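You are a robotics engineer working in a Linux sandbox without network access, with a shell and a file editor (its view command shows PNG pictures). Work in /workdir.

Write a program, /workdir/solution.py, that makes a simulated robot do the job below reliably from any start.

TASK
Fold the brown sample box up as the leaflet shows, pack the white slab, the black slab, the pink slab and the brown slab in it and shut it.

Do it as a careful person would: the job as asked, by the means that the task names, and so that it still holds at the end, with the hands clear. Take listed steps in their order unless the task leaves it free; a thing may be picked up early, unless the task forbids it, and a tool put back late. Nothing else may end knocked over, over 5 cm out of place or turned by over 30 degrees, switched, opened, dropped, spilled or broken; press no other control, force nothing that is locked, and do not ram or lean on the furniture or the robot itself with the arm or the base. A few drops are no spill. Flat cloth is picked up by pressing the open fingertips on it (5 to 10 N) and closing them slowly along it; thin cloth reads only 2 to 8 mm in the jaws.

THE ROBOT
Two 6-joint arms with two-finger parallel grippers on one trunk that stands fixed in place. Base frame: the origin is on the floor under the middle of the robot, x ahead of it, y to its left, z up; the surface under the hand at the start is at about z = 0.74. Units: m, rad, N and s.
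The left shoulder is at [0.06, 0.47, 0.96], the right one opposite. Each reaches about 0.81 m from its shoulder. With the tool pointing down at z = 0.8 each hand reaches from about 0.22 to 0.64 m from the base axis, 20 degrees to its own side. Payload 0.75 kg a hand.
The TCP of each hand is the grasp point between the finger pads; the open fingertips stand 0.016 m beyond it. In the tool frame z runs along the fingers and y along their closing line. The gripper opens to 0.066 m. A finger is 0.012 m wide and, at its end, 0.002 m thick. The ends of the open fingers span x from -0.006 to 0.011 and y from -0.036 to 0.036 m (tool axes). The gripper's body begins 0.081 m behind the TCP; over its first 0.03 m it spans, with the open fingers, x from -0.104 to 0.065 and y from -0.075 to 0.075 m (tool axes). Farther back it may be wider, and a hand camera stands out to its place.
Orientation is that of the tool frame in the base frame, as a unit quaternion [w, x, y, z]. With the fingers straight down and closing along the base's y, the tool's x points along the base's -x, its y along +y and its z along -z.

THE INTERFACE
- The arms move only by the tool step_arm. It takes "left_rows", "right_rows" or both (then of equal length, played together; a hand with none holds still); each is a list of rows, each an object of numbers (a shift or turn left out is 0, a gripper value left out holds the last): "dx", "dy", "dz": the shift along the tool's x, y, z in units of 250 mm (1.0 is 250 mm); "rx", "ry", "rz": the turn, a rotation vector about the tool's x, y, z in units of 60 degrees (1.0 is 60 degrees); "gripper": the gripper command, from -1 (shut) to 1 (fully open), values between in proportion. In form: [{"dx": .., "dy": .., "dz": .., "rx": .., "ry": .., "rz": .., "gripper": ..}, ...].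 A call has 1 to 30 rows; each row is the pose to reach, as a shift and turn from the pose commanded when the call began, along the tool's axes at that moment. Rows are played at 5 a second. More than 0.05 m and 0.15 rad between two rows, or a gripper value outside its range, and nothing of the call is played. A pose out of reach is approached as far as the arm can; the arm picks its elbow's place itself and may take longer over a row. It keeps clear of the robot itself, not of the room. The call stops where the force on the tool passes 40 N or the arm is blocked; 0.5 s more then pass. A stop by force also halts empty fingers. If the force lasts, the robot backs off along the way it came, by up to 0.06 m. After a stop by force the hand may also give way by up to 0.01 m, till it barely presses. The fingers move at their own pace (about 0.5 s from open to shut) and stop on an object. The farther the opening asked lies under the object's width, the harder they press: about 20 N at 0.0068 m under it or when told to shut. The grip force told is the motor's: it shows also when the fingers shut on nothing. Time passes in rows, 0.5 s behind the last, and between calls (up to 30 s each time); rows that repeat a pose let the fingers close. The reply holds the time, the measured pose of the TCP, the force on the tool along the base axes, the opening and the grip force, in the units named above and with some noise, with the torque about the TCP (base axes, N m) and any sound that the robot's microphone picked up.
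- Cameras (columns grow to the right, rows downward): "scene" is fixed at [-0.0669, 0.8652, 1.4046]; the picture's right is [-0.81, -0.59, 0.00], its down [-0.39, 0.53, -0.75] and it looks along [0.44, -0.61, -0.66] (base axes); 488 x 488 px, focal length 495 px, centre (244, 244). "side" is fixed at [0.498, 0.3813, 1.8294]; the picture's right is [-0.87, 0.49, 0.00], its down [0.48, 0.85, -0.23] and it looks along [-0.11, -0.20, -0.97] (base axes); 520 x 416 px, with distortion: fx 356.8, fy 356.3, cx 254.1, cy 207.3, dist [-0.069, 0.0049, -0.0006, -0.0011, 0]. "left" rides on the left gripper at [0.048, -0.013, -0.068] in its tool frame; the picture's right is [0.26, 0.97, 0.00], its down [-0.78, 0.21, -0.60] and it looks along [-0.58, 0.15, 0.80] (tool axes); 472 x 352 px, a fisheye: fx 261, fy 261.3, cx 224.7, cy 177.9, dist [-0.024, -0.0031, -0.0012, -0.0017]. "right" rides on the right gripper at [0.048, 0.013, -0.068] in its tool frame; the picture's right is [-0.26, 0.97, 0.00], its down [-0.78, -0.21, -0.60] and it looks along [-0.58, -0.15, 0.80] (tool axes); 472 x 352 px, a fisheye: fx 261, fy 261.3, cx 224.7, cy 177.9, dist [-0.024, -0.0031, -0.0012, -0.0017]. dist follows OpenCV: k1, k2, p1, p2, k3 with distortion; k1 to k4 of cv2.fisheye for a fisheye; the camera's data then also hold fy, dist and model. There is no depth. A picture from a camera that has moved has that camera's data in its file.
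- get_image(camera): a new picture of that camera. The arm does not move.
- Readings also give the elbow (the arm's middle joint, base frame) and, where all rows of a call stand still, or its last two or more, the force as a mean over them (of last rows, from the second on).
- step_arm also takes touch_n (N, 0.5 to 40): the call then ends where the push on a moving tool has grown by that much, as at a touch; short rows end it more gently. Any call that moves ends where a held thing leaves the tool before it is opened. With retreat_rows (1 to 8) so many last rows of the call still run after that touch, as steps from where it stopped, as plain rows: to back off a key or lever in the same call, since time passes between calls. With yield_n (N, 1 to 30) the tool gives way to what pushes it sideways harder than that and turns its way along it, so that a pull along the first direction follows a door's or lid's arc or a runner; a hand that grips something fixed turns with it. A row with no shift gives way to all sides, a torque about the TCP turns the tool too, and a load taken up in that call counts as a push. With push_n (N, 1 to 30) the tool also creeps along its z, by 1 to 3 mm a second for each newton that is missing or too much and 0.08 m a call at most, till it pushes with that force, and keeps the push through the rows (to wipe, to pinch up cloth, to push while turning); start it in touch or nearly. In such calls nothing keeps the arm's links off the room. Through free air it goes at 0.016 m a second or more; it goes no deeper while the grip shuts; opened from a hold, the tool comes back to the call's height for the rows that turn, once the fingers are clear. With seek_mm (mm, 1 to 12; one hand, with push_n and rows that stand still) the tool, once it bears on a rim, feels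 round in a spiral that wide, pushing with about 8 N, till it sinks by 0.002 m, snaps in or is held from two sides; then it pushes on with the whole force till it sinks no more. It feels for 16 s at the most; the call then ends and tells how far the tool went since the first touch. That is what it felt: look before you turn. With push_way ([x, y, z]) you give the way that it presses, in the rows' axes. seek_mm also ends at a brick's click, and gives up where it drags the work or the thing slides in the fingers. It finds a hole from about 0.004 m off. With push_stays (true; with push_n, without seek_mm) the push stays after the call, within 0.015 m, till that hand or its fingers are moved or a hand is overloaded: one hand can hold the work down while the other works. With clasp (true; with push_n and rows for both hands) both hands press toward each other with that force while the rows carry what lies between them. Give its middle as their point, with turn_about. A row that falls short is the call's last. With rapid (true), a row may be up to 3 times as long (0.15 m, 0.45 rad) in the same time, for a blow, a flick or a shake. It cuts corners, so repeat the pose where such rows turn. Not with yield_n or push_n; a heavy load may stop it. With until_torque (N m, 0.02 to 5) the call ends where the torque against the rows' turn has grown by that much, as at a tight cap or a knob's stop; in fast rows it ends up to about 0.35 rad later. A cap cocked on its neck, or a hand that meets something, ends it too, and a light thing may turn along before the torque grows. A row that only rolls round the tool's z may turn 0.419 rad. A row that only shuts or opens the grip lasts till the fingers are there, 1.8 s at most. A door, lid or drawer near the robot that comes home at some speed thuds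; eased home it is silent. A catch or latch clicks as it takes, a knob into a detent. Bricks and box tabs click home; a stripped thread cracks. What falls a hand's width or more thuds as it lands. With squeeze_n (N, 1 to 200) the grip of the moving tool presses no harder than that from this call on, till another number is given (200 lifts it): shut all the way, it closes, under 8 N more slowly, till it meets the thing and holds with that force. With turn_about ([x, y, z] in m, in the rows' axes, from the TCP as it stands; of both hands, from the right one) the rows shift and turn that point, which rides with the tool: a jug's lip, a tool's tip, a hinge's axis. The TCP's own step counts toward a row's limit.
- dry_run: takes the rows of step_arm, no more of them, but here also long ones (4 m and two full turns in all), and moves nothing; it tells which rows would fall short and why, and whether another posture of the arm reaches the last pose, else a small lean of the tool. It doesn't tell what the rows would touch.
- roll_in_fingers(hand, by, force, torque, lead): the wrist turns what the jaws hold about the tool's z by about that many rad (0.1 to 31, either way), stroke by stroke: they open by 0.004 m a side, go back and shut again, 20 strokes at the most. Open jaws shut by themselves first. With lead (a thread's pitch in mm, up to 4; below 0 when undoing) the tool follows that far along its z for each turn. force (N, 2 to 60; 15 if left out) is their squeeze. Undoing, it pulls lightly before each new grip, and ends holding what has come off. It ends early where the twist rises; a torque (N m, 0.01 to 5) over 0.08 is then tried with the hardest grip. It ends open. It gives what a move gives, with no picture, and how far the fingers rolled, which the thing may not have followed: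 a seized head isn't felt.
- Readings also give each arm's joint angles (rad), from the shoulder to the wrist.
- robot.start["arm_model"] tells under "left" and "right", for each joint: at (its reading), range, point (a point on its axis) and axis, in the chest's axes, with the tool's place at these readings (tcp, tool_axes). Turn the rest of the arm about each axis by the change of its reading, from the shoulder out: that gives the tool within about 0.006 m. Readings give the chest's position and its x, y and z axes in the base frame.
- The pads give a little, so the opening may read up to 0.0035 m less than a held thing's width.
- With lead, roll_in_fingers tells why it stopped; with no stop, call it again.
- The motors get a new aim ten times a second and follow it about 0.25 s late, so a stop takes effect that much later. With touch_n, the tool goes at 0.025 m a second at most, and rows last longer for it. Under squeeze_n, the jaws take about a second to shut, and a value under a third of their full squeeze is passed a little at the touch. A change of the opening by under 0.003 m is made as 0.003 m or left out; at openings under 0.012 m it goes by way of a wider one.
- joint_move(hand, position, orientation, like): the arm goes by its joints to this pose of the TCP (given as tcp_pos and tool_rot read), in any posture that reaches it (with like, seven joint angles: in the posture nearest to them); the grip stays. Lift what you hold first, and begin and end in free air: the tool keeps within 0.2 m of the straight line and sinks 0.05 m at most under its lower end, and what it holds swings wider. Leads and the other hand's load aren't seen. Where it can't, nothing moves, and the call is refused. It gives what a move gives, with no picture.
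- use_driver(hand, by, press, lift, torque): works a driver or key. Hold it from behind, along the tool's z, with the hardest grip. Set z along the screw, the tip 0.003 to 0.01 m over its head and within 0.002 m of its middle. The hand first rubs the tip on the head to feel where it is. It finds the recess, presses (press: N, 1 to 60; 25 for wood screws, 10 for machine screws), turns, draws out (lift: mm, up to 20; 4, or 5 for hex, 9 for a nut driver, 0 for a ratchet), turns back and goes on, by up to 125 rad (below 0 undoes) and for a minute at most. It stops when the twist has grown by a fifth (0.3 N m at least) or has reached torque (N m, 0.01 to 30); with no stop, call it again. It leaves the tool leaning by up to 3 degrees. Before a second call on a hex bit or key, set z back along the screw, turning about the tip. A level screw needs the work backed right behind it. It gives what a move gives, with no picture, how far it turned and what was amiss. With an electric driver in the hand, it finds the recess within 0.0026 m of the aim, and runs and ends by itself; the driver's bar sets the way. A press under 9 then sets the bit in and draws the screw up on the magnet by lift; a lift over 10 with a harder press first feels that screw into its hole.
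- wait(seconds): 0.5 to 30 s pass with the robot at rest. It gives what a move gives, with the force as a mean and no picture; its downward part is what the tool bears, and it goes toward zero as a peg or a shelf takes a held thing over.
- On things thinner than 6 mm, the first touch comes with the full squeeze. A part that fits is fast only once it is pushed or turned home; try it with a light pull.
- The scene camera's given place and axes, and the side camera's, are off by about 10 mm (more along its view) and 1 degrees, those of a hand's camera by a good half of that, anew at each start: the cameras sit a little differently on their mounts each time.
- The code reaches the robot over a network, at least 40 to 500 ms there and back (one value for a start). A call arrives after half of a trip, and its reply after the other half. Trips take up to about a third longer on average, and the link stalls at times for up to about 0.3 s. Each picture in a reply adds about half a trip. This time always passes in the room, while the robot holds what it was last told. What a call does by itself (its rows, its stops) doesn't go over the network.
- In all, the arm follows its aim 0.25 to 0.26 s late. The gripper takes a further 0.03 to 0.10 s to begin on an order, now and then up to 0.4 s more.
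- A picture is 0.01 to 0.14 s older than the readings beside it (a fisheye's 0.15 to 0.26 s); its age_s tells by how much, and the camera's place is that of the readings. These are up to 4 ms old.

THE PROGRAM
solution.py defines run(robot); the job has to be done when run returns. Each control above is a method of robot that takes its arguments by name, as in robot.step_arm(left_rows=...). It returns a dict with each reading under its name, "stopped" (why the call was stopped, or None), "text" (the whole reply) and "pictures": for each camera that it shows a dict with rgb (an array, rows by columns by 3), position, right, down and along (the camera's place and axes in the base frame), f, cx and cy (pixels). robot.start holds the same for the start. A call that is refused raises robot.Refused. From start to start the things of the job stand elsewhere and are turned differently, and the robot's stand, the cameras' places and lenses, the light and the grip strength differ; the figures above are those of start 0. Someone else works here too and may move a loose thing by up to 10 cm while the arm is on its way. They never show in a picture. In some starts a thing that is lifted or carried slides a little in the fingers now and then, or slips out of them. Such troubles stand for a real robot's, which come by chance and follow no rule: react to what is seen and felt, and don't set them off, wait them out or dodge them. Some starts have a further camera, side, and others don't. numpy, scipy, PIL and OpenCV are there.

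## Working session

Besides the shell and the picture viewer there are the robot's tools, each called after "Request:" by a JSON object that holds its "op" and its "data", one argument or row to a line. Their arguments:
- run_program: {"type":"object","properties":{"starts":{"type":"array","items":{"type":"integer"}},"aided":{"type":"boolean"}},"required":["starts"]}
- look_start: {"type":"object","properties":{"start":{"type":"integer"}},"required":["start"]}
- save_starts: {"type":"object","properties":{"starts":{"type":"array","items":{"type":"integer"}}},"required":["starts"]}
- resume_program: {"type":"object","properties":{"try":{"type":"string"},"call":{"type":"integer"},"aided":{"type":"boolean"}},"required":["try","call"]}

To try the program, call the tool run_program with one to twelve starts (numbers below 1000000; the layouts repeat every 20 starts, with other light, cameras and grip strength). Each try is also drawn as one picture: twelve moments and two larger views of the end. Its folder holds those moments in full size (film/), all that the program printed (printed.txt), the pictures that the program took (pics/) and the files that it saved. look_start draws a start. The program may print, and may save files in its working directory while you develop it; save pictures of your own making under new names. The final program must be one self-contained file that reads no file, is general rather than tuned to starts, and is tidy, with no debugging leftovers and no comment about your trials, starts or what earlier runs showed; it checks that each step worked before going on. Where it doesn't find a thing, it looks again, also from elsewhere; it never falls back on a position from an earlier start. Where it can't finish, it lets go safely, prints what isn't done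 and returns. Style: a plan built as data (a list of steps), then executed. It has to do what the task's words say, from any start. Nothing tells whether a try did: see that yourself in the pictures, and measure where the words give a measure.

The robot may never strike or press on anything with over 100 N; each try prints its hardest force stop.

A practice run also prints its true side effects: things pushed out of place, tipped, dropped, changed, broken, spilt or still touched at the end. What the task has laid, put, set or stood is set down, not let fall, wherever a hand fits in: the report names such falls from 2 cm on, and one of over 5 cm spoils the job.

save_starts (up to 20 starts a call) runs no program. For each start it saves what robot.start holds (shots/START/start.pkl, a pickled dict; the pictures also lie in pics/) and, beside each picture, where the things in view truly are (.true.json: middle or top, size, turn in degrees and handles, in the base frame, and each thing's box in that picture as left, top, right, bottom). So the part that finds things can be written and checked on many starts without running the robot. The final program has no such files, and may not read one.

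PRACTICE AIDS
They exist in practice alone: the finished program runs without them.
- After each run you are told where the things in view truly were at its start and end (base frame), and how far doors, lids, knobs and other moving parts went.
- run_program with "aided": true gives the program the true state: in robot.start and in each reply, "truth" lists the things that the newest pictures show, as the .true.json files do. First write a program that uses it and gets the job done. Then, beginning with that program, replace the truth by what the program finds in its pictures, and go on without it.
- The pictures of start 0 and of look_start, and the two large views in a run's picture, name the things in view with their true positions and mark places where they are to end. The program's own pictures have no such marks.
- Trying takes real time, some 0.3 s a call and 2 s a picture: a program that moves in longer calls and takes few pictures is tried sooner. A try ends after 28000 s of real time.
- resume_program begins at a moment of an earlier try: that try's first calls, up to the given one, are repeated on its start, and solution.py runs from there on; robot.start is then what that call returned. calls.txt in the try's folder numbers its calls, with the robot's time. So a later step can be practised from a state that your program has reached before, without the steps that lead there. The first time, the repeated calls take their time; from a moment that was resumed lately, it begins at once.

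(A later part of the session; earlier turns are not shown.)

View /workdir/pics/all_side.png

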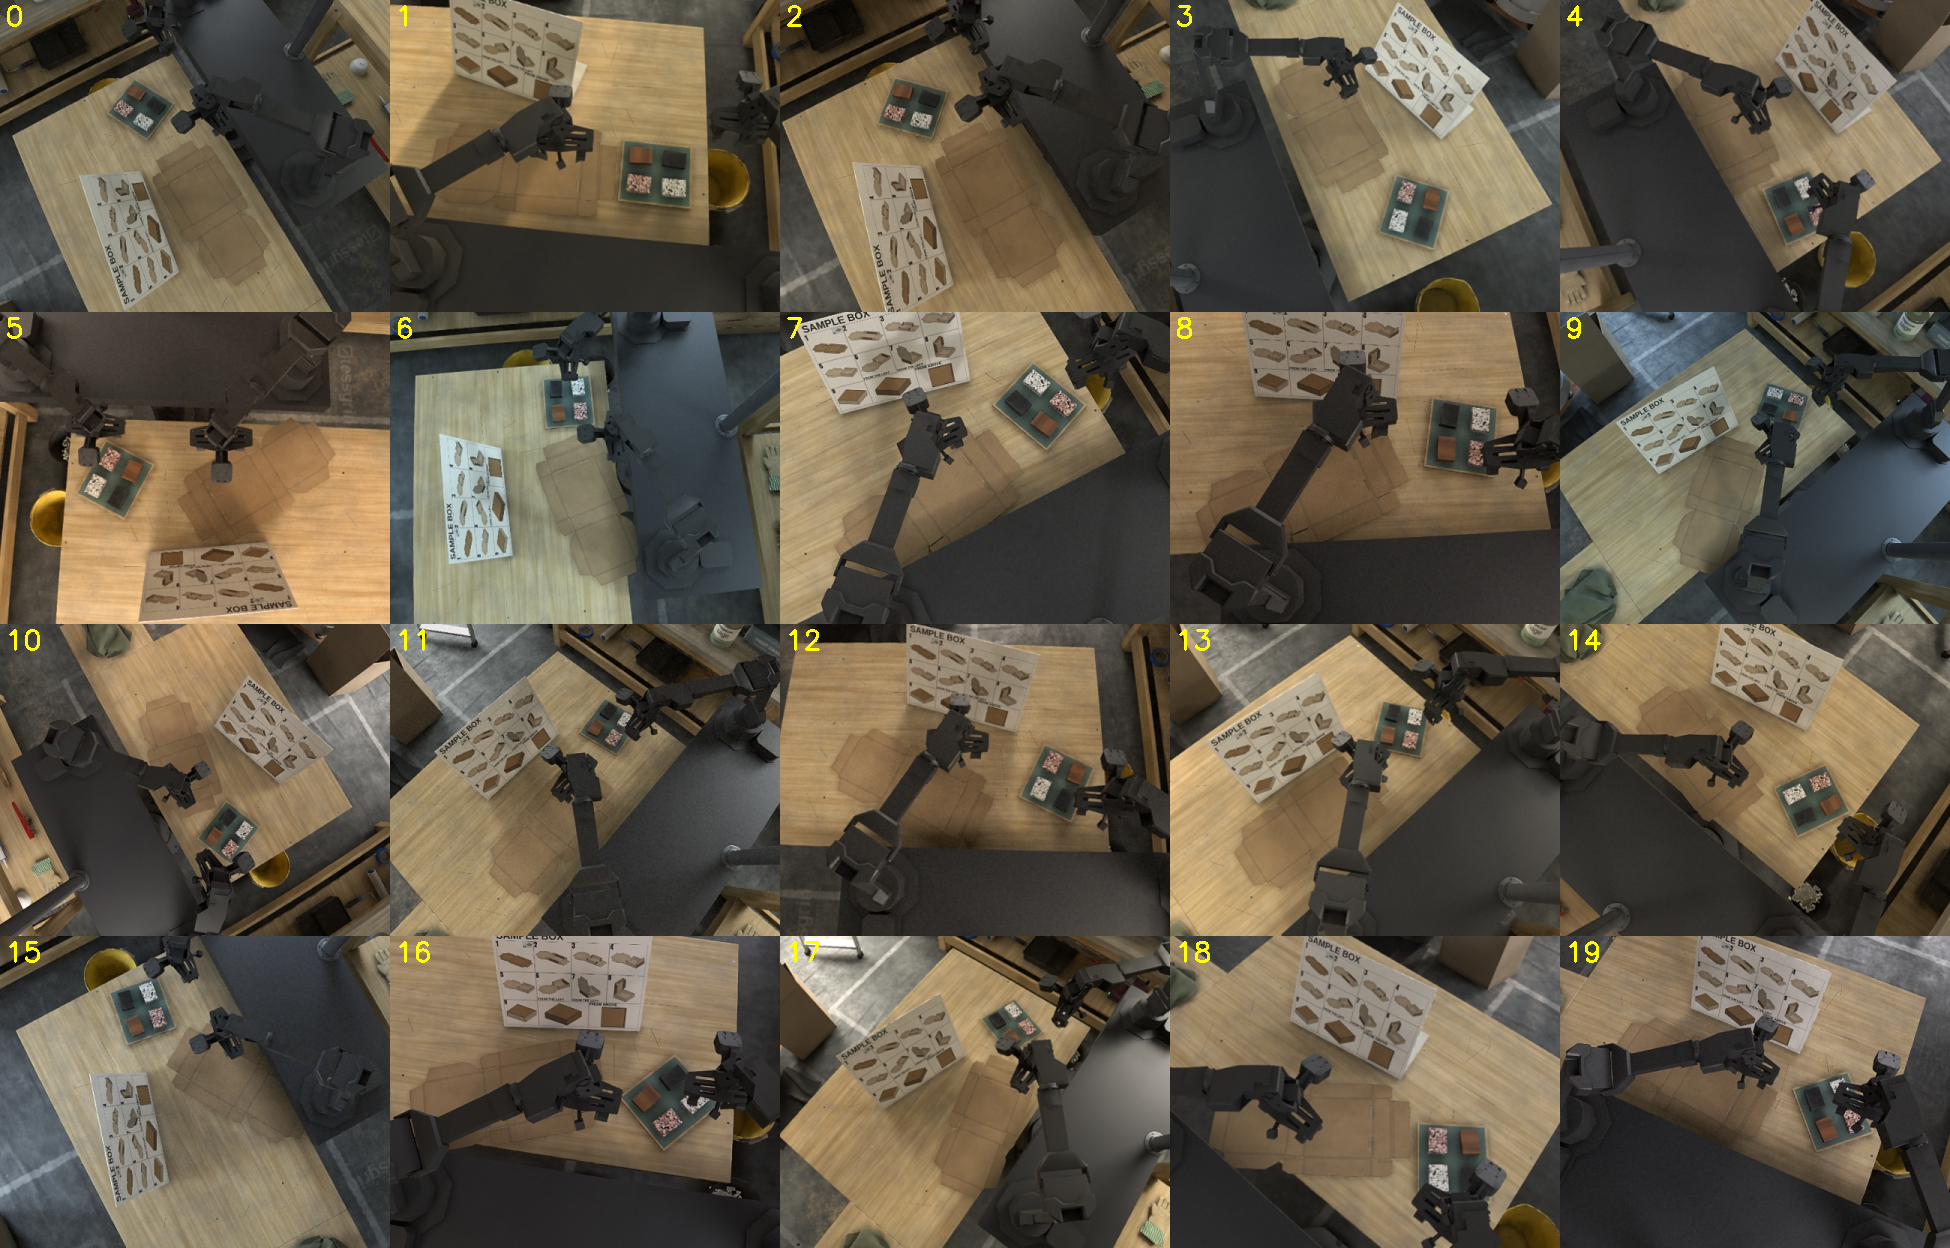

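View /workdir/pics/all_scene.png

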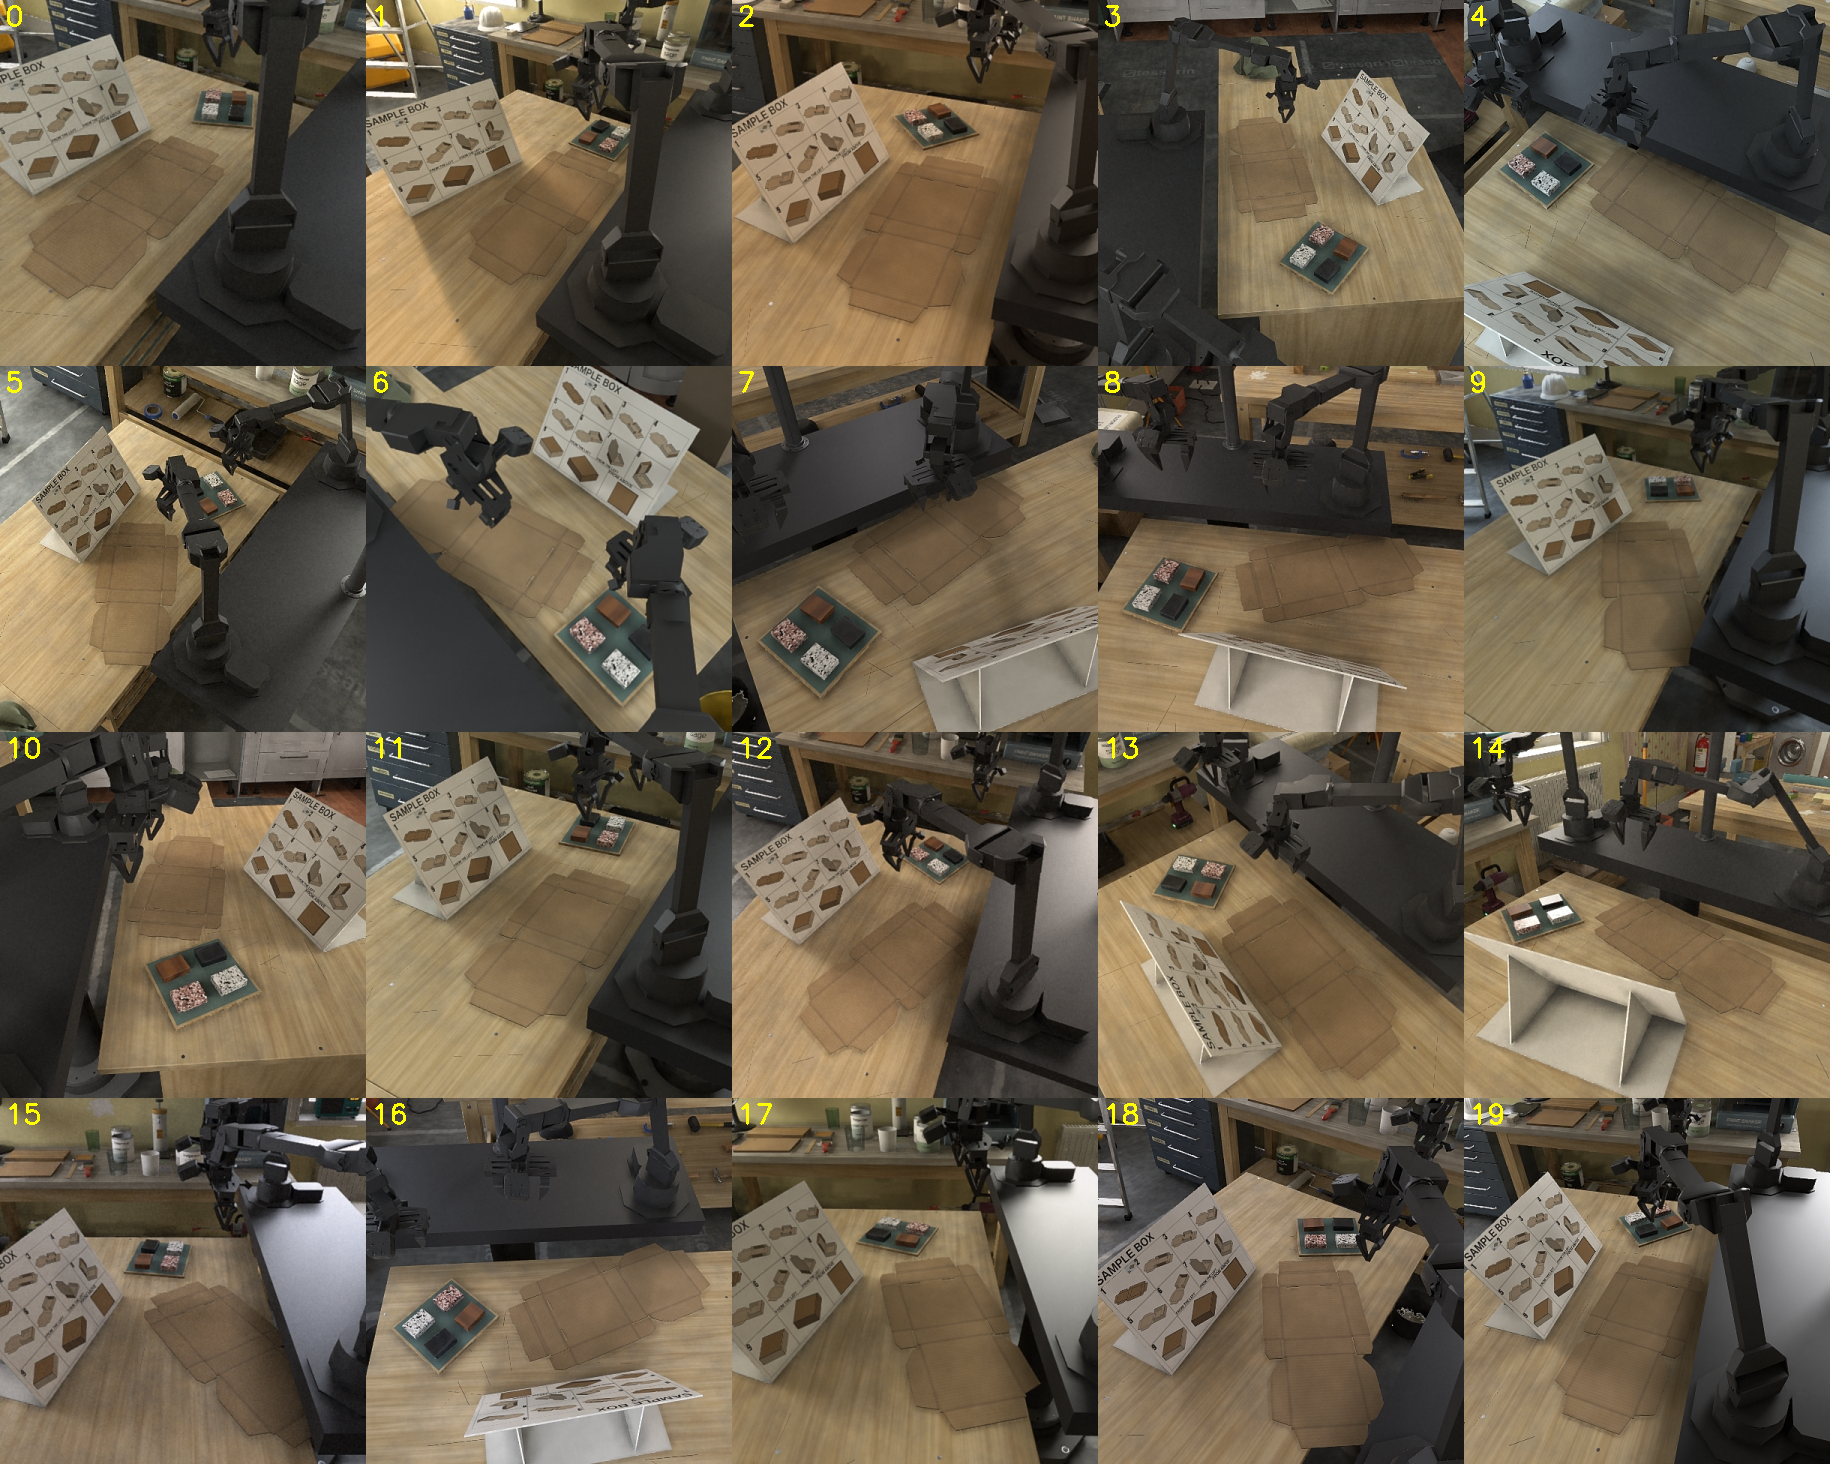

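```bash
cd /workdir; python3 -c "
import json,pickle,glob,os
names=set()
for s in range(20):
    T={}
    for f in glob.glob(f'shots/{s}/pics/*.true.json'):
        for t in json.load(open(f))['things']: T[t['name']]=t
    st=pickle.load(open(f'shots/{s}/start.pkl','rb'))
    b=T['brown sample box']; bd=T.get('sample job board',{'centre':0,'yaw':0})
    print(s,'box',b['centre'],b['yaw'],'board',bd['centre'],bd['yaw'],st['left_tcp_pos'],st['right_tcp_pos'], 'scene',st['scene']['position'].round(2),'side',st['side']['position'].round(2))
    print('    ',[(n[:3],T[n+' slab']['centre'][:2],T[n+' slab']['yaw']) for n in ('white','black','pink','brown')], b['size'],T['white slab']['size'])
    for n in T:
        if n not in names:
            names.add(n)
            if s>0: print('      NEW',T[n])
"

```

```text
Traceback (most recent call last):
  File "<string>", line 10, in <module>
    print(s,'box',b['centre'],b['yaw'],'board',bd['centre'],bd['yaw'],st['left_tcp_pos'],st['right_tcp_pos'], 'scene',st['scene']['position'].round(2),'side',st['side']['position'].round(2))
                                                                                                                      ~~^^^^^^^^^
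KeyError: 'scene'
```

```bash
cd /workdir; python3 -c "
import json,pickle,glob,os
names=set()
for s in range(20):
    T={}
    for f in glob.glob(f'shots/{s}/pics/*.true.json'):
        for t in json.load(open(f))['things']: T[t['name']]=t
    st=pickle.load(open(f'shots/{s}/start.pkl','rb'))
    b=T['brown sample box']; bd=T.get('sample job board',{'centre':0,'yaw':0})
    P=st['pictures']
    print(s,'box',b['centre'],b['yaw'],'board',bd['centre'],bd['yaw'],st['left_tcp_pos'],st['right_tcp_pos'], 'scene',P['scene']['position'].round(2),'side',P['side']['position'].round(2))
    print('    ',[(n[:3],T[n+' slab']['centre'][:2],T[n+' slab']['yaw']) for n in ('white','black','pink','brown')], b['size'],T['white slab']['size'])
    for n in T:
        if n not in names:
            names.add(n)
            if s>0: print('      NEW',T[n])
print(list(st))
"

```

```text
0 box [0.43, 0.306, 0.741] 2.0 board [0.47, -0.131, 0.744] -154.0 [0.3161, 0.1602, 1.0699] [0.316, -0.1608, 1.0463] scene [-0.07  0.87  1.4 ] side [0.5  0.38 1.83]
     [('whi', [0.488, -0.065], -152.0), ('bla', [0.407, -0.104], -157.0), ('pin', [0.534, -0.159], -155.0), ('bro', [0.453, -0.198], -150.0)] [0.183, 0.193, 0.003] [0.05, 0.07, 0.02]
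1 box [0.377, 0.18, 0.741] 2.0 board [0.392, -0.145, 0.744] -1.0 [0.3306, 0.1261, 1.012] [0.4161, -0.2733, 0.9999] scene [0.01 0.8  1.41] side [0.07 0.05 1.76]
     [('whi', [0.346, -0.196], 1.0), ('bla', [0.436, -0.198], -4.0), ('pin', [0.348, -0.091], -2.0), ('bro', [0.438, -0.093], 3.0)] [0.183, 0.193, 0.003] [0.05, 0.07, 0.02]
2 box [0.391, 0.263, 0.741] -1.0 board [0.5, -0.111, 0.744] -135.0 [0.3164, 0.1597, 1.0763] [0.2833, -0.0609, 1.0641] scene [0.12 1.25 1.59] side [0.52 0.39 1.8 ]
     [('whi', [0.495, -0.043], -133.0), ('bla', [0.431, -0.106], -138.0), ('pin', [0.569, -0.117], -136.0), ('bro', [0.506, -0.18], -131.0)] [0.183, 0.193, 0.003] [0.05, 0.07, 0.02]
3 box [0.413, 0.29, 0.741] 6.0 board 0 0 [0.4608, 0.3364, 0.9921] [0.3607, -0.6704, 0.9626] scene [ 0.32 -1.05  1.97] side [ 0.26 -0.25  2.02]
     [('whi', [0.481, -0.088], -40.0), ('bla', [0.548, -0.148], -45.0), ('pin', [0.551, -0.009], -43.0), ('bro', [0.618, -0.069], -38.0)] [0.183, 0.193, 0.003] [0.05, 0.07, 0.02]
      NEW {'name': 'sage tin lid', 'centre': [0.43, -0.83, 0.933], 'size': [0.116, 0.113, 0.005], 'yaw': 180.0, 'tilt': 0, 'foot_top_z': [0.93, 0.935]}
      NEW {'name': 'sage paint tin', 'centre': [0.43, -0.83, 0.865], 'size': [0.112, 0.112, 0.13], 'yaw': 180.0, 'tilt': 0, 'foot_top_z': [0.8, 0.93]}
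      NEW {'name': 'brown sample box right back ear', 'centre': [0.518, 0.423, 0.741], 'handles': [[0.512, 0.444, 0.741]], 'moves': 'turns', 'axis': [1.0, 0.1, 0.0], 'pivot': [0.521, 0.395, 0.741], 'now': 0.0, 'shut_open': [90.0, 0.0], 'box': [253, 96, 304, 133]}
4 box [0.288, 0.194, 0.741] -6.0 board [0.368, -0.157, 0.744] 171.0 [0.3294, 0.1307, 1.0231] [0.3727, -0.189, 0.9828] scene [0.79 0.44 1.66] side [ 0.15 -0.15  1.75]
     [('whi', [0.42, -0.112], 173.0), ('bla', [0.331, -0.098], 168.0), ('pin', [0.404, -0.216], 170.0), ('bro', [0.315, -0.202], 175.0)] [0.183, 0.193, 0.003] [0.05, 0.07, 0.02]
5 box [0.466, 0.305, 0.741] 33.0 board [0.441, -0.134, 0.744] 65.0 [0.3649, 0.2053, 1.0307] [0.3338, -0.1168, 0.9846] scene [-0.24  1.05  2.26] side [0.55 0.14 1.87]
     [('whi', [0.469, -0.196], 67.0), ('bla', [0.507, -0.115], 62.0), ('pin', [0.374, -0.152], 64.0), ('bro', [0.412, -0.07], 69.0)] [0.183, 0.193, 0.003] [0.05, 0.07, 0.02]
6 box [0.363, 0.173, 0.741] 17.0 board [0.386, -0.183, 0.744] 0.0 [0.2671, 0.1141, 1.0722] [0.3739, -0.1869, 1.0175] scene [ 0.05 -0.3   1.66] side [0.4  0.41 2.17]
     [('whi', [0.341, -0.235], 2.0), ('bla', [0.431, -0.235], -3.0), ('pin', [0.341, -0.13], -1.0), ('bro', [0.431, -0.13], 4.0)] [0.183, 0.193, 0.003] [0.05, 0.07, 0.02]
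7 box [0.316, 0.169, 0.741] 10.0 board 0 0 [0.3843, 0.1637, 0.9708] [0.3591, -0.2149, 1.0626] scene [ 0.92 -0.21  1.59] side [0.15 0.19 1.82]
     [('whi', [0.497, -0.215], 113.0), ('bla', [0.465, -0.132], 108.0), ('pin', [0.399, -0.253], 110.0), ('bro', [0.367, -0.17], 115.0)] [0.183, 0.193, 0.003] [0.05, 0.07, 0.02]
8 box [0.35, 0.343, 0.741] 21.0 board [0.469, -0.041, 0.744] 78.0 [0.3606, 0.2701, 1.0731] [0.2876, -0.0388, 1.058] scene [1.01 0.36 1.58] side [0.07 0.28 1.81]
     [('whi', [0.51, -0.096], 80.0), ('bla', [0.529, -0.008], 75.0), ('pin', [0.408, -0.074], 77.0), ('bro', [0.427, 0.014], 82.0)] [0.183, 0.193, 0.003] [0.05, 0.07, 0.02]
9 box [0.429, 0.303, 0.741] 32.0 board [0.543, -0.134, 0.744] 120.0 [0.3285, 0.1327, 1.0115] [0.3816, -0.1699, 0.971] scene [0.07 0.99 1.4 ] side [0.16 0.39 1.84]
     [('whi', [0.61, -0.147], 122.0), ('bla', [0.565, -0.069], 117.0), ('pin', [0.519, -0.2], 119.0), ('bro', [0.474, -0.122], 124.0)] [0.183, 0.193, 0.003] [0.05, 0.07, 0.02]
10 box [0.408, 0.19, 0.741] -11.0 board [0.442, -0.156, 0.744] 112.0 [0.3369, 0.1095, 1.0027] [0.3171, -0.1578, 1.0767] scene [ 0.37 -0.63  1.39] side [0.36 0.06 1.83]
     [('whi', [0.507, -0.178], 114.0), ('bla', [0.473, -0.094], 109.0), ('pin', [0.409, -0.217], 111.0), ('bro', [0.376, -0.134], 116.0)] [0.183, 0.193, 0.003] [0.05, 0.07, 0.02]
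11 box [0.375, 0.269, 0.741] 1.0 board [0.493, -0.154, 0.744] 8.0 [0.3542, 0.2229, 1.0383] [0.3422, -0.088, 0.9889] scene [-0.05  1.2   1.58] side [0.21 0.38 1.81]
     [('whi', [0.456, -0.212], 10.0), ('bla', [0.545, -0.199], 5.0), ('pin', [0.441, -0.108], 7.0), ('bro', [0.53, -0.095], 12.0)] [0.183, 0.193, 0.003] [0.05, 0.07, 0.02]
12 box [0.359, 0.355, 0.741] -24.0 board [0.415, -0.085, 0.744] -115.0 [0.4256, 0.2493, 1.0148] [0.2766, -0.0881, 1.0534] scene [0.18 0.87 1.59] side [0.18 0.21 1.81]
     [('whi', [0.387, -0.022], -113.0), ('bla', [0.349, -0.104], -118.0), ('pin', [0.482, -0.067], -116.0), ('bro', [0.444, -0.149], -111.0)] [0.183, 0.193, 0.003] [0.05, 0.07, 0.02]
13 box [0.404, 0.228, 0.741] -4.0 board [0.461, -0.184, 0.744] 35.0 [0.3317, 0.1241, 0.9844] [0.3217, -0.1487, 1.0567] scene [0.76 0.61 1.62] side [0.13 0.33 1.8 ]
     [('whi', [0.453, -0.253], 37.0), ('bla', [0.527, -0.202], 32.0), ('pin', [0.393, -0.166], 34.0), ('bro', [0.468, -0.115], 39.0)] [0.183, 0.193, 0.003] [0.05, 0.07, 0.02]
14 box [0.361, 0.11, 0.741] -11.0 board [0.503, -0.254, 0.744] -116.0 [0.354, 0.0136, 1.007] [0.4203, -0.3831, 1.0178] scene [1.06 0.5  1.36] side [ 0.26 -0.15  1.79]
     [('whi', [0.476, -0.19], -114.0), ('bla', [0.436, -0.271], -119.0), ('pin', [0.57, -0.236], -117.0), ('bro', [0.531, -0.317], -112.0)] [0.183, 0.193, 0.003] [0.05, 0.07, 0.02]
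15 box [0.339, 0.214, 0.741] 31.0 board [0.5, -0.144, 0.744] -8.0 [0.3251, 0.1407, 1.0233] [0.3325, -0.1225, 1.0216] scene [0.42 0.99 1.42] side [0.52 0.29 2.22]
     [('whi', [0.448, -0.189], -6.0), ('bla', [0.537, -0.202], -11.0), ('pin', [0.463, -0.085], -9.0), ('bro', [0.552, -0.098], -4.0)] [0.183, 0.193, 0.003] [0.05, 0.07, 0.02]
16 box [0.405, 0.224, 0.741] 20.0 board [0.428, -0.168, 0.744] 46.0 [0.2834, 0.0621, 1.0652] [0.3633, -0.2068, 0.9989] scene [0.94 0.1  1.69] side [0.11 0.03 1.81]
     [('whi', [0.435, -0.237], 48.0), ('bla', [0.497, -0.172], 43.0), ('pin', [0.359, -0.164], 45.0), ('bro', [0.421, -0.099], 50.0)] [0.183, 0.193, 0.003] [0.05, 0.07, 0.02]
17 box [0.385, 0.203, 0.741] 14.0 board [0.52, -0.145, 0.744] 70.0 [0.3173, 0.1569, 1.0447] [0.3355, -0.1128, 1.0208] scene [0.4  0.99 1.36] side [0.29 0.47 1.79]
     [('whi', [0.554, -0.205], 72.0), ('bla', [0.584, -0.121], 67.0), ('pin', [0.455, -0.17], 69.0), ('bro', [0.485, -0.085], 74.0)] [0.183, 0.193, 0.003] [0.05, 0.07, 0.02]
18 box [0.454, 0.138, 0.741] 37.0 board [0.572, -0.174, 0.744] -55.0 [0.3278, 0.1352, 1.0389] [0.3496, -0.2293, 1.0454] scene [0.17 0.74 1.54] side [ 0.21 -0.16  1.78]
     [('whi', [0.503, -0.168], -53.0), ('bla', [0.555, -0.241], -58.0), ('pin', [0.589, -0.107], -56.0), ('bro', [0.641, -0.181], -51.0)] [0.183, 0.193, 0.003] [0.05, 0.07, 0.02]
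      NEW {'name': 'brown sample box left lid wing', 'centre': [0.222, 0.267, 0.741], 'handles': [[0.203, 0.267, 0.741]], 'moves': 'turns', 'axis': [-0.6, 0.8, 0.0], 'pivot': [0.24, 0.277, 0.741], 'now': 0.0, 'shut_open': [90.0, 0.0], 'box': [266, -36, 389, 48]}
      NEW {'name': 'brown sample box lid', 'centre': [0.309, 0.329, 0.741], 'moves': 'turns', 'axis': [0.8, 0.6, 0.0], 'pivot': [0.365, 0.256, 0.741], 'now': -0.0, 'shut_open': [90.0, 0.0], 'box': [265, -17, 408, 140]}
19 box [0.346, 0.166, 0.741] -5.0 board [0.427, -0.228, 0.744] 132.0 [0.3524, 0.0332, 0.9799] [0.3385, -0.2458, 1.0526] scene [0.17 0.8  1.49] side [ 0.1  -0.09  1.78]
     [('whi', [0.495, -0.228], 134.0), ('bla', [0.436, -0.16], 129.0), ('pin', [0.417, -0.297], 131.0), ('bro', [0.357, -0.23], 136.0)] [0.183, 0.193, 0.003] [0.05, 0.07, 0.02]
['stopped', 'text', 'clock', 'left_tcp_pos', 'left_tool_rot', 'left_wrist_force', 'left_torque', 'left_finger_gap', 'left_grasp_force', 'left_joint angles', 'left_elbow', 'right_tcp_pos', 'right_tool_rot', 'right_wrist_force', 'right_torque', 'right_finger_gap', 'right_grasp_force', 'right_joint angles', 'right_elbow', 'chest position', 'chest axes', 'pictures', 'arm_model']
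```

```bash
mkdir -p /workdir/dev && cd /workdir
cat > solution.py <<'EOF'
import numpy as np, json
from scipy.spatial.transform import Rotation as Rot

def quat_R(q):
    return Rot.from_quat([q[1], q[2], q[3], q[0]]).as_matrix()

def run(robot):
    st = robot.start
    print(st.keys())
    print([ (t['name']) for t in st['truth']] if isinstance(st['truth'], list) else st['truth'])
    cmd = {h: (np.array(st[h+'_tcp_pos']), quat_R(st[h+'_tool_rot'])) for h in ('left','right')}
    def move(h, p, R, g=None, **kw):
        p0, R0 = cmd[h]
        d = R0.T @ (np.array(p) - p0); w = Rot.from_matrix(R0.T @ R).as_rotvec()
        n = int(max(np.linalg.norm(d)/0.03, np.linalg.norm(w)/0.12)) + 1
        rows = []
        for i in range(1, n+1):
            a = i/n
            r = dict(zip(('dx','dy','dz','rx','ry','rz'), map(float, np.r_[d*a/0.25, w*a/np.radians(60)])))
            if g is not None: r['gripper'] = g
            rows.append(r)
        r = robot.step_arm(**{h+'_rows': rows}, **kw)
        cmd[h] = (np.array(p), R)
        print('---- cmd', p); print(r['text']); print(list(r), list(r.get('pictures', {})))
        return r
    D = np.diag([-1., 1, -1])
    def Ry(a): return Rot.from_euler('y', a, degrees=True).as_matrix()
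    def Rz(a): return Rot.from_euler('z', a, degrees=True).as_matrix()
    move('left', [0.50, 0.36, 0.93], Rz(-15)@Ry(-25) @ D)
    r = robot.get_image(camera='left'); print(r['text']); print(list(r))
    move('left', [0.55, 0.46, 0.93], Rz(-15)@Ry(-35) @ D)
    robot.get_image(camera='left')
    move('left', [0.55, 0.3, 0.93], Rz(-15)@Ry(-35) @ D)
    robot.get_image(camera='left')
    move('left', [0.55, 0.3, 0.85], Rz(-15)@Ry(-35) @ D)
    robot.get_image(camera='left')
    move('left', [0.55, 0.43, 0.85], Rz(-15)@Ry(-35) @ D)
    robot.get_image(camera='left')
    move('left', [0.3, 0.55, 0.93], Rz(30) @ D)
    r = robot.get_image(camera='left')
    for t in r['truth']: print(t)
    r = move('left', [0.43, 0.3, 0.78], D, g=-1)
    r = move('left', [0.43, 0.3, 0.73], D, touch_n=4)
    print(robot.wait(seconds=1)['text'])
    r = robot.step_arm(left_rows=[{}, {}]); print(r['text'])
    r = robot.step_arm(left_rows=[{'dz': -0.04}, {'dz': -0.08}]); print(r['text'])
    print(robot.dry_run(left_rows=[{'dx': -3.0}])['text'])
EOF
```

```text
(no output)
```

Request:
{"op": "run_program", "data": {
  "starts": [0],
  "aided": true
}}

```text
start 0: the program ran to its end; ended at 20 s after 18 calls; force stops 0; side effects: none; picture: runs/002_start0/film.png
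truly, at the start (base frame, m): brown sample box middle [0.43, 0.306, 0.741], turned 2.0 degrees; white slab middle [0.488, -0.065, 0.759], turned -152.0 degrees; brown sample box inside top [0.43, 0.307, 0.743], turned 2.0 degrees; black slab middle [0.407, -0.104, 0.759], turned -157.0 degrees; pink slab middle [0.534, -0.159, 0.759], turned -155.0 degrees; brown slab middle [0.453, -0.198, 0.759], turned -150.0 degrees; brown sample box left front ear middle [0.317, 0.18, 0.741], turned to -0.0 degrees (shut 90.0, open 0.0); sample job board middle [0.47, -0.131, 0.744], turned -154.0 degrees; brown sample box wall top middle [0.435, 0.155, 0.741], turned to -0.0 degrees (shut 90.0, open 0.0); brown sample box front wall middle [0.434, 0.184, 0.741], turned to -0.0 degrees (shut 90.0, open 0.0); brown sample box inner wall middle [0.435, 0.126, 0.741], turned to 0.0 degrees (shut 90.0, open 0.0); brown sample box left side middle [0.313, 0.302, 0.741], turned to 0.0 degrees (shut 90.0, open 0.0); brown sample box right front ear middle [0.551, 0.187, 0.741], turned to -0.0 degrees (shut 90.0, open 0.0); brown sample box left back ear middle [0.309, 0.424, 0.741], turned to 0.0 degrees (shut 90.0, open 0.0); brown sample box right side middle [0.547, 0.31, 0.741], turned to 0.0 degrees (shut 90.0, open 0.0); brown sample box back wall middle [0.426, 0.428, 0.741], turned to -0.0 degrees (shut 90.0, open 0.0)
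truly, at the end (base frame, m): brown sample box middle [0.43, 0.306, 0.742], turned 2.0 degrees; white slab middle [0.488, -0.065, 0.759], turned -152.0 degrees; brown sample box inside top [0.43, 0.307, 0.743], turned 2.0 degrees; black slab middle [0.407, -0.104, 0.759], turned -157.0 degrees; pink slab middle [0.534, -0.159, 0.759], turned -155.0 degrees; brown slab middle [0.453, -0.198, 0.759], turned -150.0 degrees; brown sample box left side middle [0.313, 0.302, 0.742], turned to 0.0 degrees (shut 90.0, open 0.0); brown sample box front wall middle [0.434, 0.183, 0.742], turned to 0.0 degrees (shut 90.0, open 0.0); brown sample box right side middle [0.547, 0.309, 0.742], turned to 0.0 degrees (shut 90.0, open 0.0); brown sample box back wall middle [0.426, 0.428, 0.742], turned to 0.0 degrees (shut 90.0, open 0.0); brown sample box wall top middle [0.435, 0.154, 0.742], turned to -0.0 degrees (shut 90.0, open 0.0); brown sample box left front ear middle [0.317, 0.179, 0.742], turned to 0.0 degrees (shut 90.0, open 0.0); brown sample box left back ear middle [0.309, 0.423, 0.742], turned to 0.0 degrees (shut 90.0, open 0.0); brown sample box right front ear middle [0.551, 0.187, 0.742], turned to 0.0 degrees (shut 90.0, open 0.0); brown sample box inner wall middle [0.436, 0.126, 0.742], turned to -0.0 degrees (shut 90.0, open 0.0); brown sample box right back ear middle [0.543, 0.431, 0.742], turned to 0.0 degrees (shut 90.0, open 0.0)
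truly, parts that move: brown sample box left front ear turns from 90 (shut) to 0 (open) degrees: -0 at the start, -0 to -0 on the way, 0 at the end; brown sample box wall top turns from 90 (shut) to 0 (open) degrees: -0 at the start, -0 to -0 on the way, -0 at the end; brown sample box front wall turns from 90 (shut) to 0 (open) degrees: -0 at the start, -0 to -0 on the way, 0 at the end; brown sample box inner wall turns from 90 (shut) to 0 (open) degrees: 0 at the start, 0 to 0 on the way, -0 at the end; brown sample box left side turns from 90 (shut) to 0 (open) degrees: 0 at the start, 0 to 0 on the way, 0 at the end; brown sample box right front ear turns from 90 (shut) to 0 (open) degrees: -0 at the start, -0 to -0 on the way, 0 at the end; brown sample box left back ear turns from 90 (shut) to 0 (open) degrees: 0 at the start, 0 to 0 on the way, 0 at the end; brown sample box right side turns from 90 (shut) to 0 (open) degrees: 0 at the start, 0 to 0 on the way, 0 at the end
force: [-1.3, 0.1, -0.3]
left_mean force: [-1.06, 0.79, -0.03]
left_torque: [-0.04, -0.14, -0.05]
left_finger_gap: 0.0
left_grasp_force: 15.8
left_joint angles: [0.433, 0.552, 0.0, 1.868, 0.016, 0.721, 0.422]
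left_elbow: [0.2492, 0.383, 1.184]
right_tcp_pos: [0.3159, -0.1609, 1.0461]
right_tool_rot: [-0.005, 0.0, 1.0, -0.003]
right_wrist_force: [0.7, 1.0, 0.1]
right_mean force: [-0.1, 0.29, 0.0]
right_torque: [-0.07, -0.05, -0.05]
right_finger_gap: 0.066
right_grasp_force: 0.1
right_joint angles: [0.878, 0.15, 0.0, 1.428, 0.005, 1.576, 0.876]
right_elbow: [0.126, -0.3901, 1.2479]
chest position: [-0.0, 0.0001, 0.9601]
chest axes: [[1.0, 0.0, 0.0], [0.0, 1.0, 0.0], [0.0, 0.0, 1.0]]
clock: 19.3
left_tcp_pos: [0.4283, 0.2977, 0.7592]
left_tool_rot: [-0.001, -0.001, 1.0, -0.005]
left_wrist_force: [-0.5, 0.4, 0.0]
left_mean force: [-0.62, 0.64, -0.13]
left_torque: [-0.08, -0.14, -0.01]
left_finger_gap: 0.0
left_grasp_force: 16.0
left_joint angles: [0.433, 0.552, 0.0, 1.868, 0.016, 0.721, 0.422]
left_elbow: [0.2492, 0.383, 1.184]
right_tcp_pos: [0.316, -0.1609, 1.0461]
right_tool_rot: [-0.005, 0.0, 1.0, -0.003]
right_wrist_force: [0.6, 1.0, 0.5]
right_mean force: [-0.13, 0.06, 0.24]
right_torque: [-0.06, -0.06, -0.03]
right_finger_gap: 0.066
right_grasp_force: 0.1
right_joint angles: [0.876, 0.15, 0.0, 1.428, 0.005, 1.576, 0.876]
right_elbow: [0.126, -0.3901, 1.2479]
left joints allow a turn about the tool's z of: [3.491, -2.618]
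chest position: [-0.0, 0.0001, 0.9601]
chest axes: [[1.0, 0.0, 0.0], [0.0, 1.0, 0.0], [0.0, 0.0, 1.0]]
clock: 20.3
left_tcp_pos: [0.4232, 0.3003, 0.7681]
left_tool_rot: [-0.014, -0.001, 1.0, 0.002]
left_wrist_force: [0.7, -0.1, -6.8]
left_torque: [-0.22, -0.24, 0.05]
left_finger_gap: 0.0
left_grasp_force: 16.0
left_joint angles: [0.433, 0.531, 0.0, 1.868, 0.014, 0.771, 0.424]
left_elbow: [0.2439, 0.385, 1.189]
right_tcp_pos: [0.316, -0.1609, 1.0461]
right_tool_rot: [-0.005, 0.0, 1.0, -0.003]
right_wrist_force: [0.5, 0.2, 0.5]
right_torque: [-0.03, -0.04, -0.01]
right_finger_gap: 0.066
right_grasp_force: 0.0
right_joint angles: [0.876, 0.15, 0.0, 1.428, 0.005, 1.576, 0.876]
right_elbow: [0.126, -0.3901, 1.2479]
left joints allow a turn about the tool's z of: [3.491, -2.618]
chest position: [-0.0, 0.0001, 0.9601]
chest axes: [[1.0, 0.0, 0.0], [0.0, 1.0, 0.0], [0.0, 0.0, 1.0]]
left hand would fall short: row 1 (row 1: joint 2 at its end (1 is at the shoulder); short by 0.542 m and 0.0 rad; no clear posture reaches the last pose from here)
```

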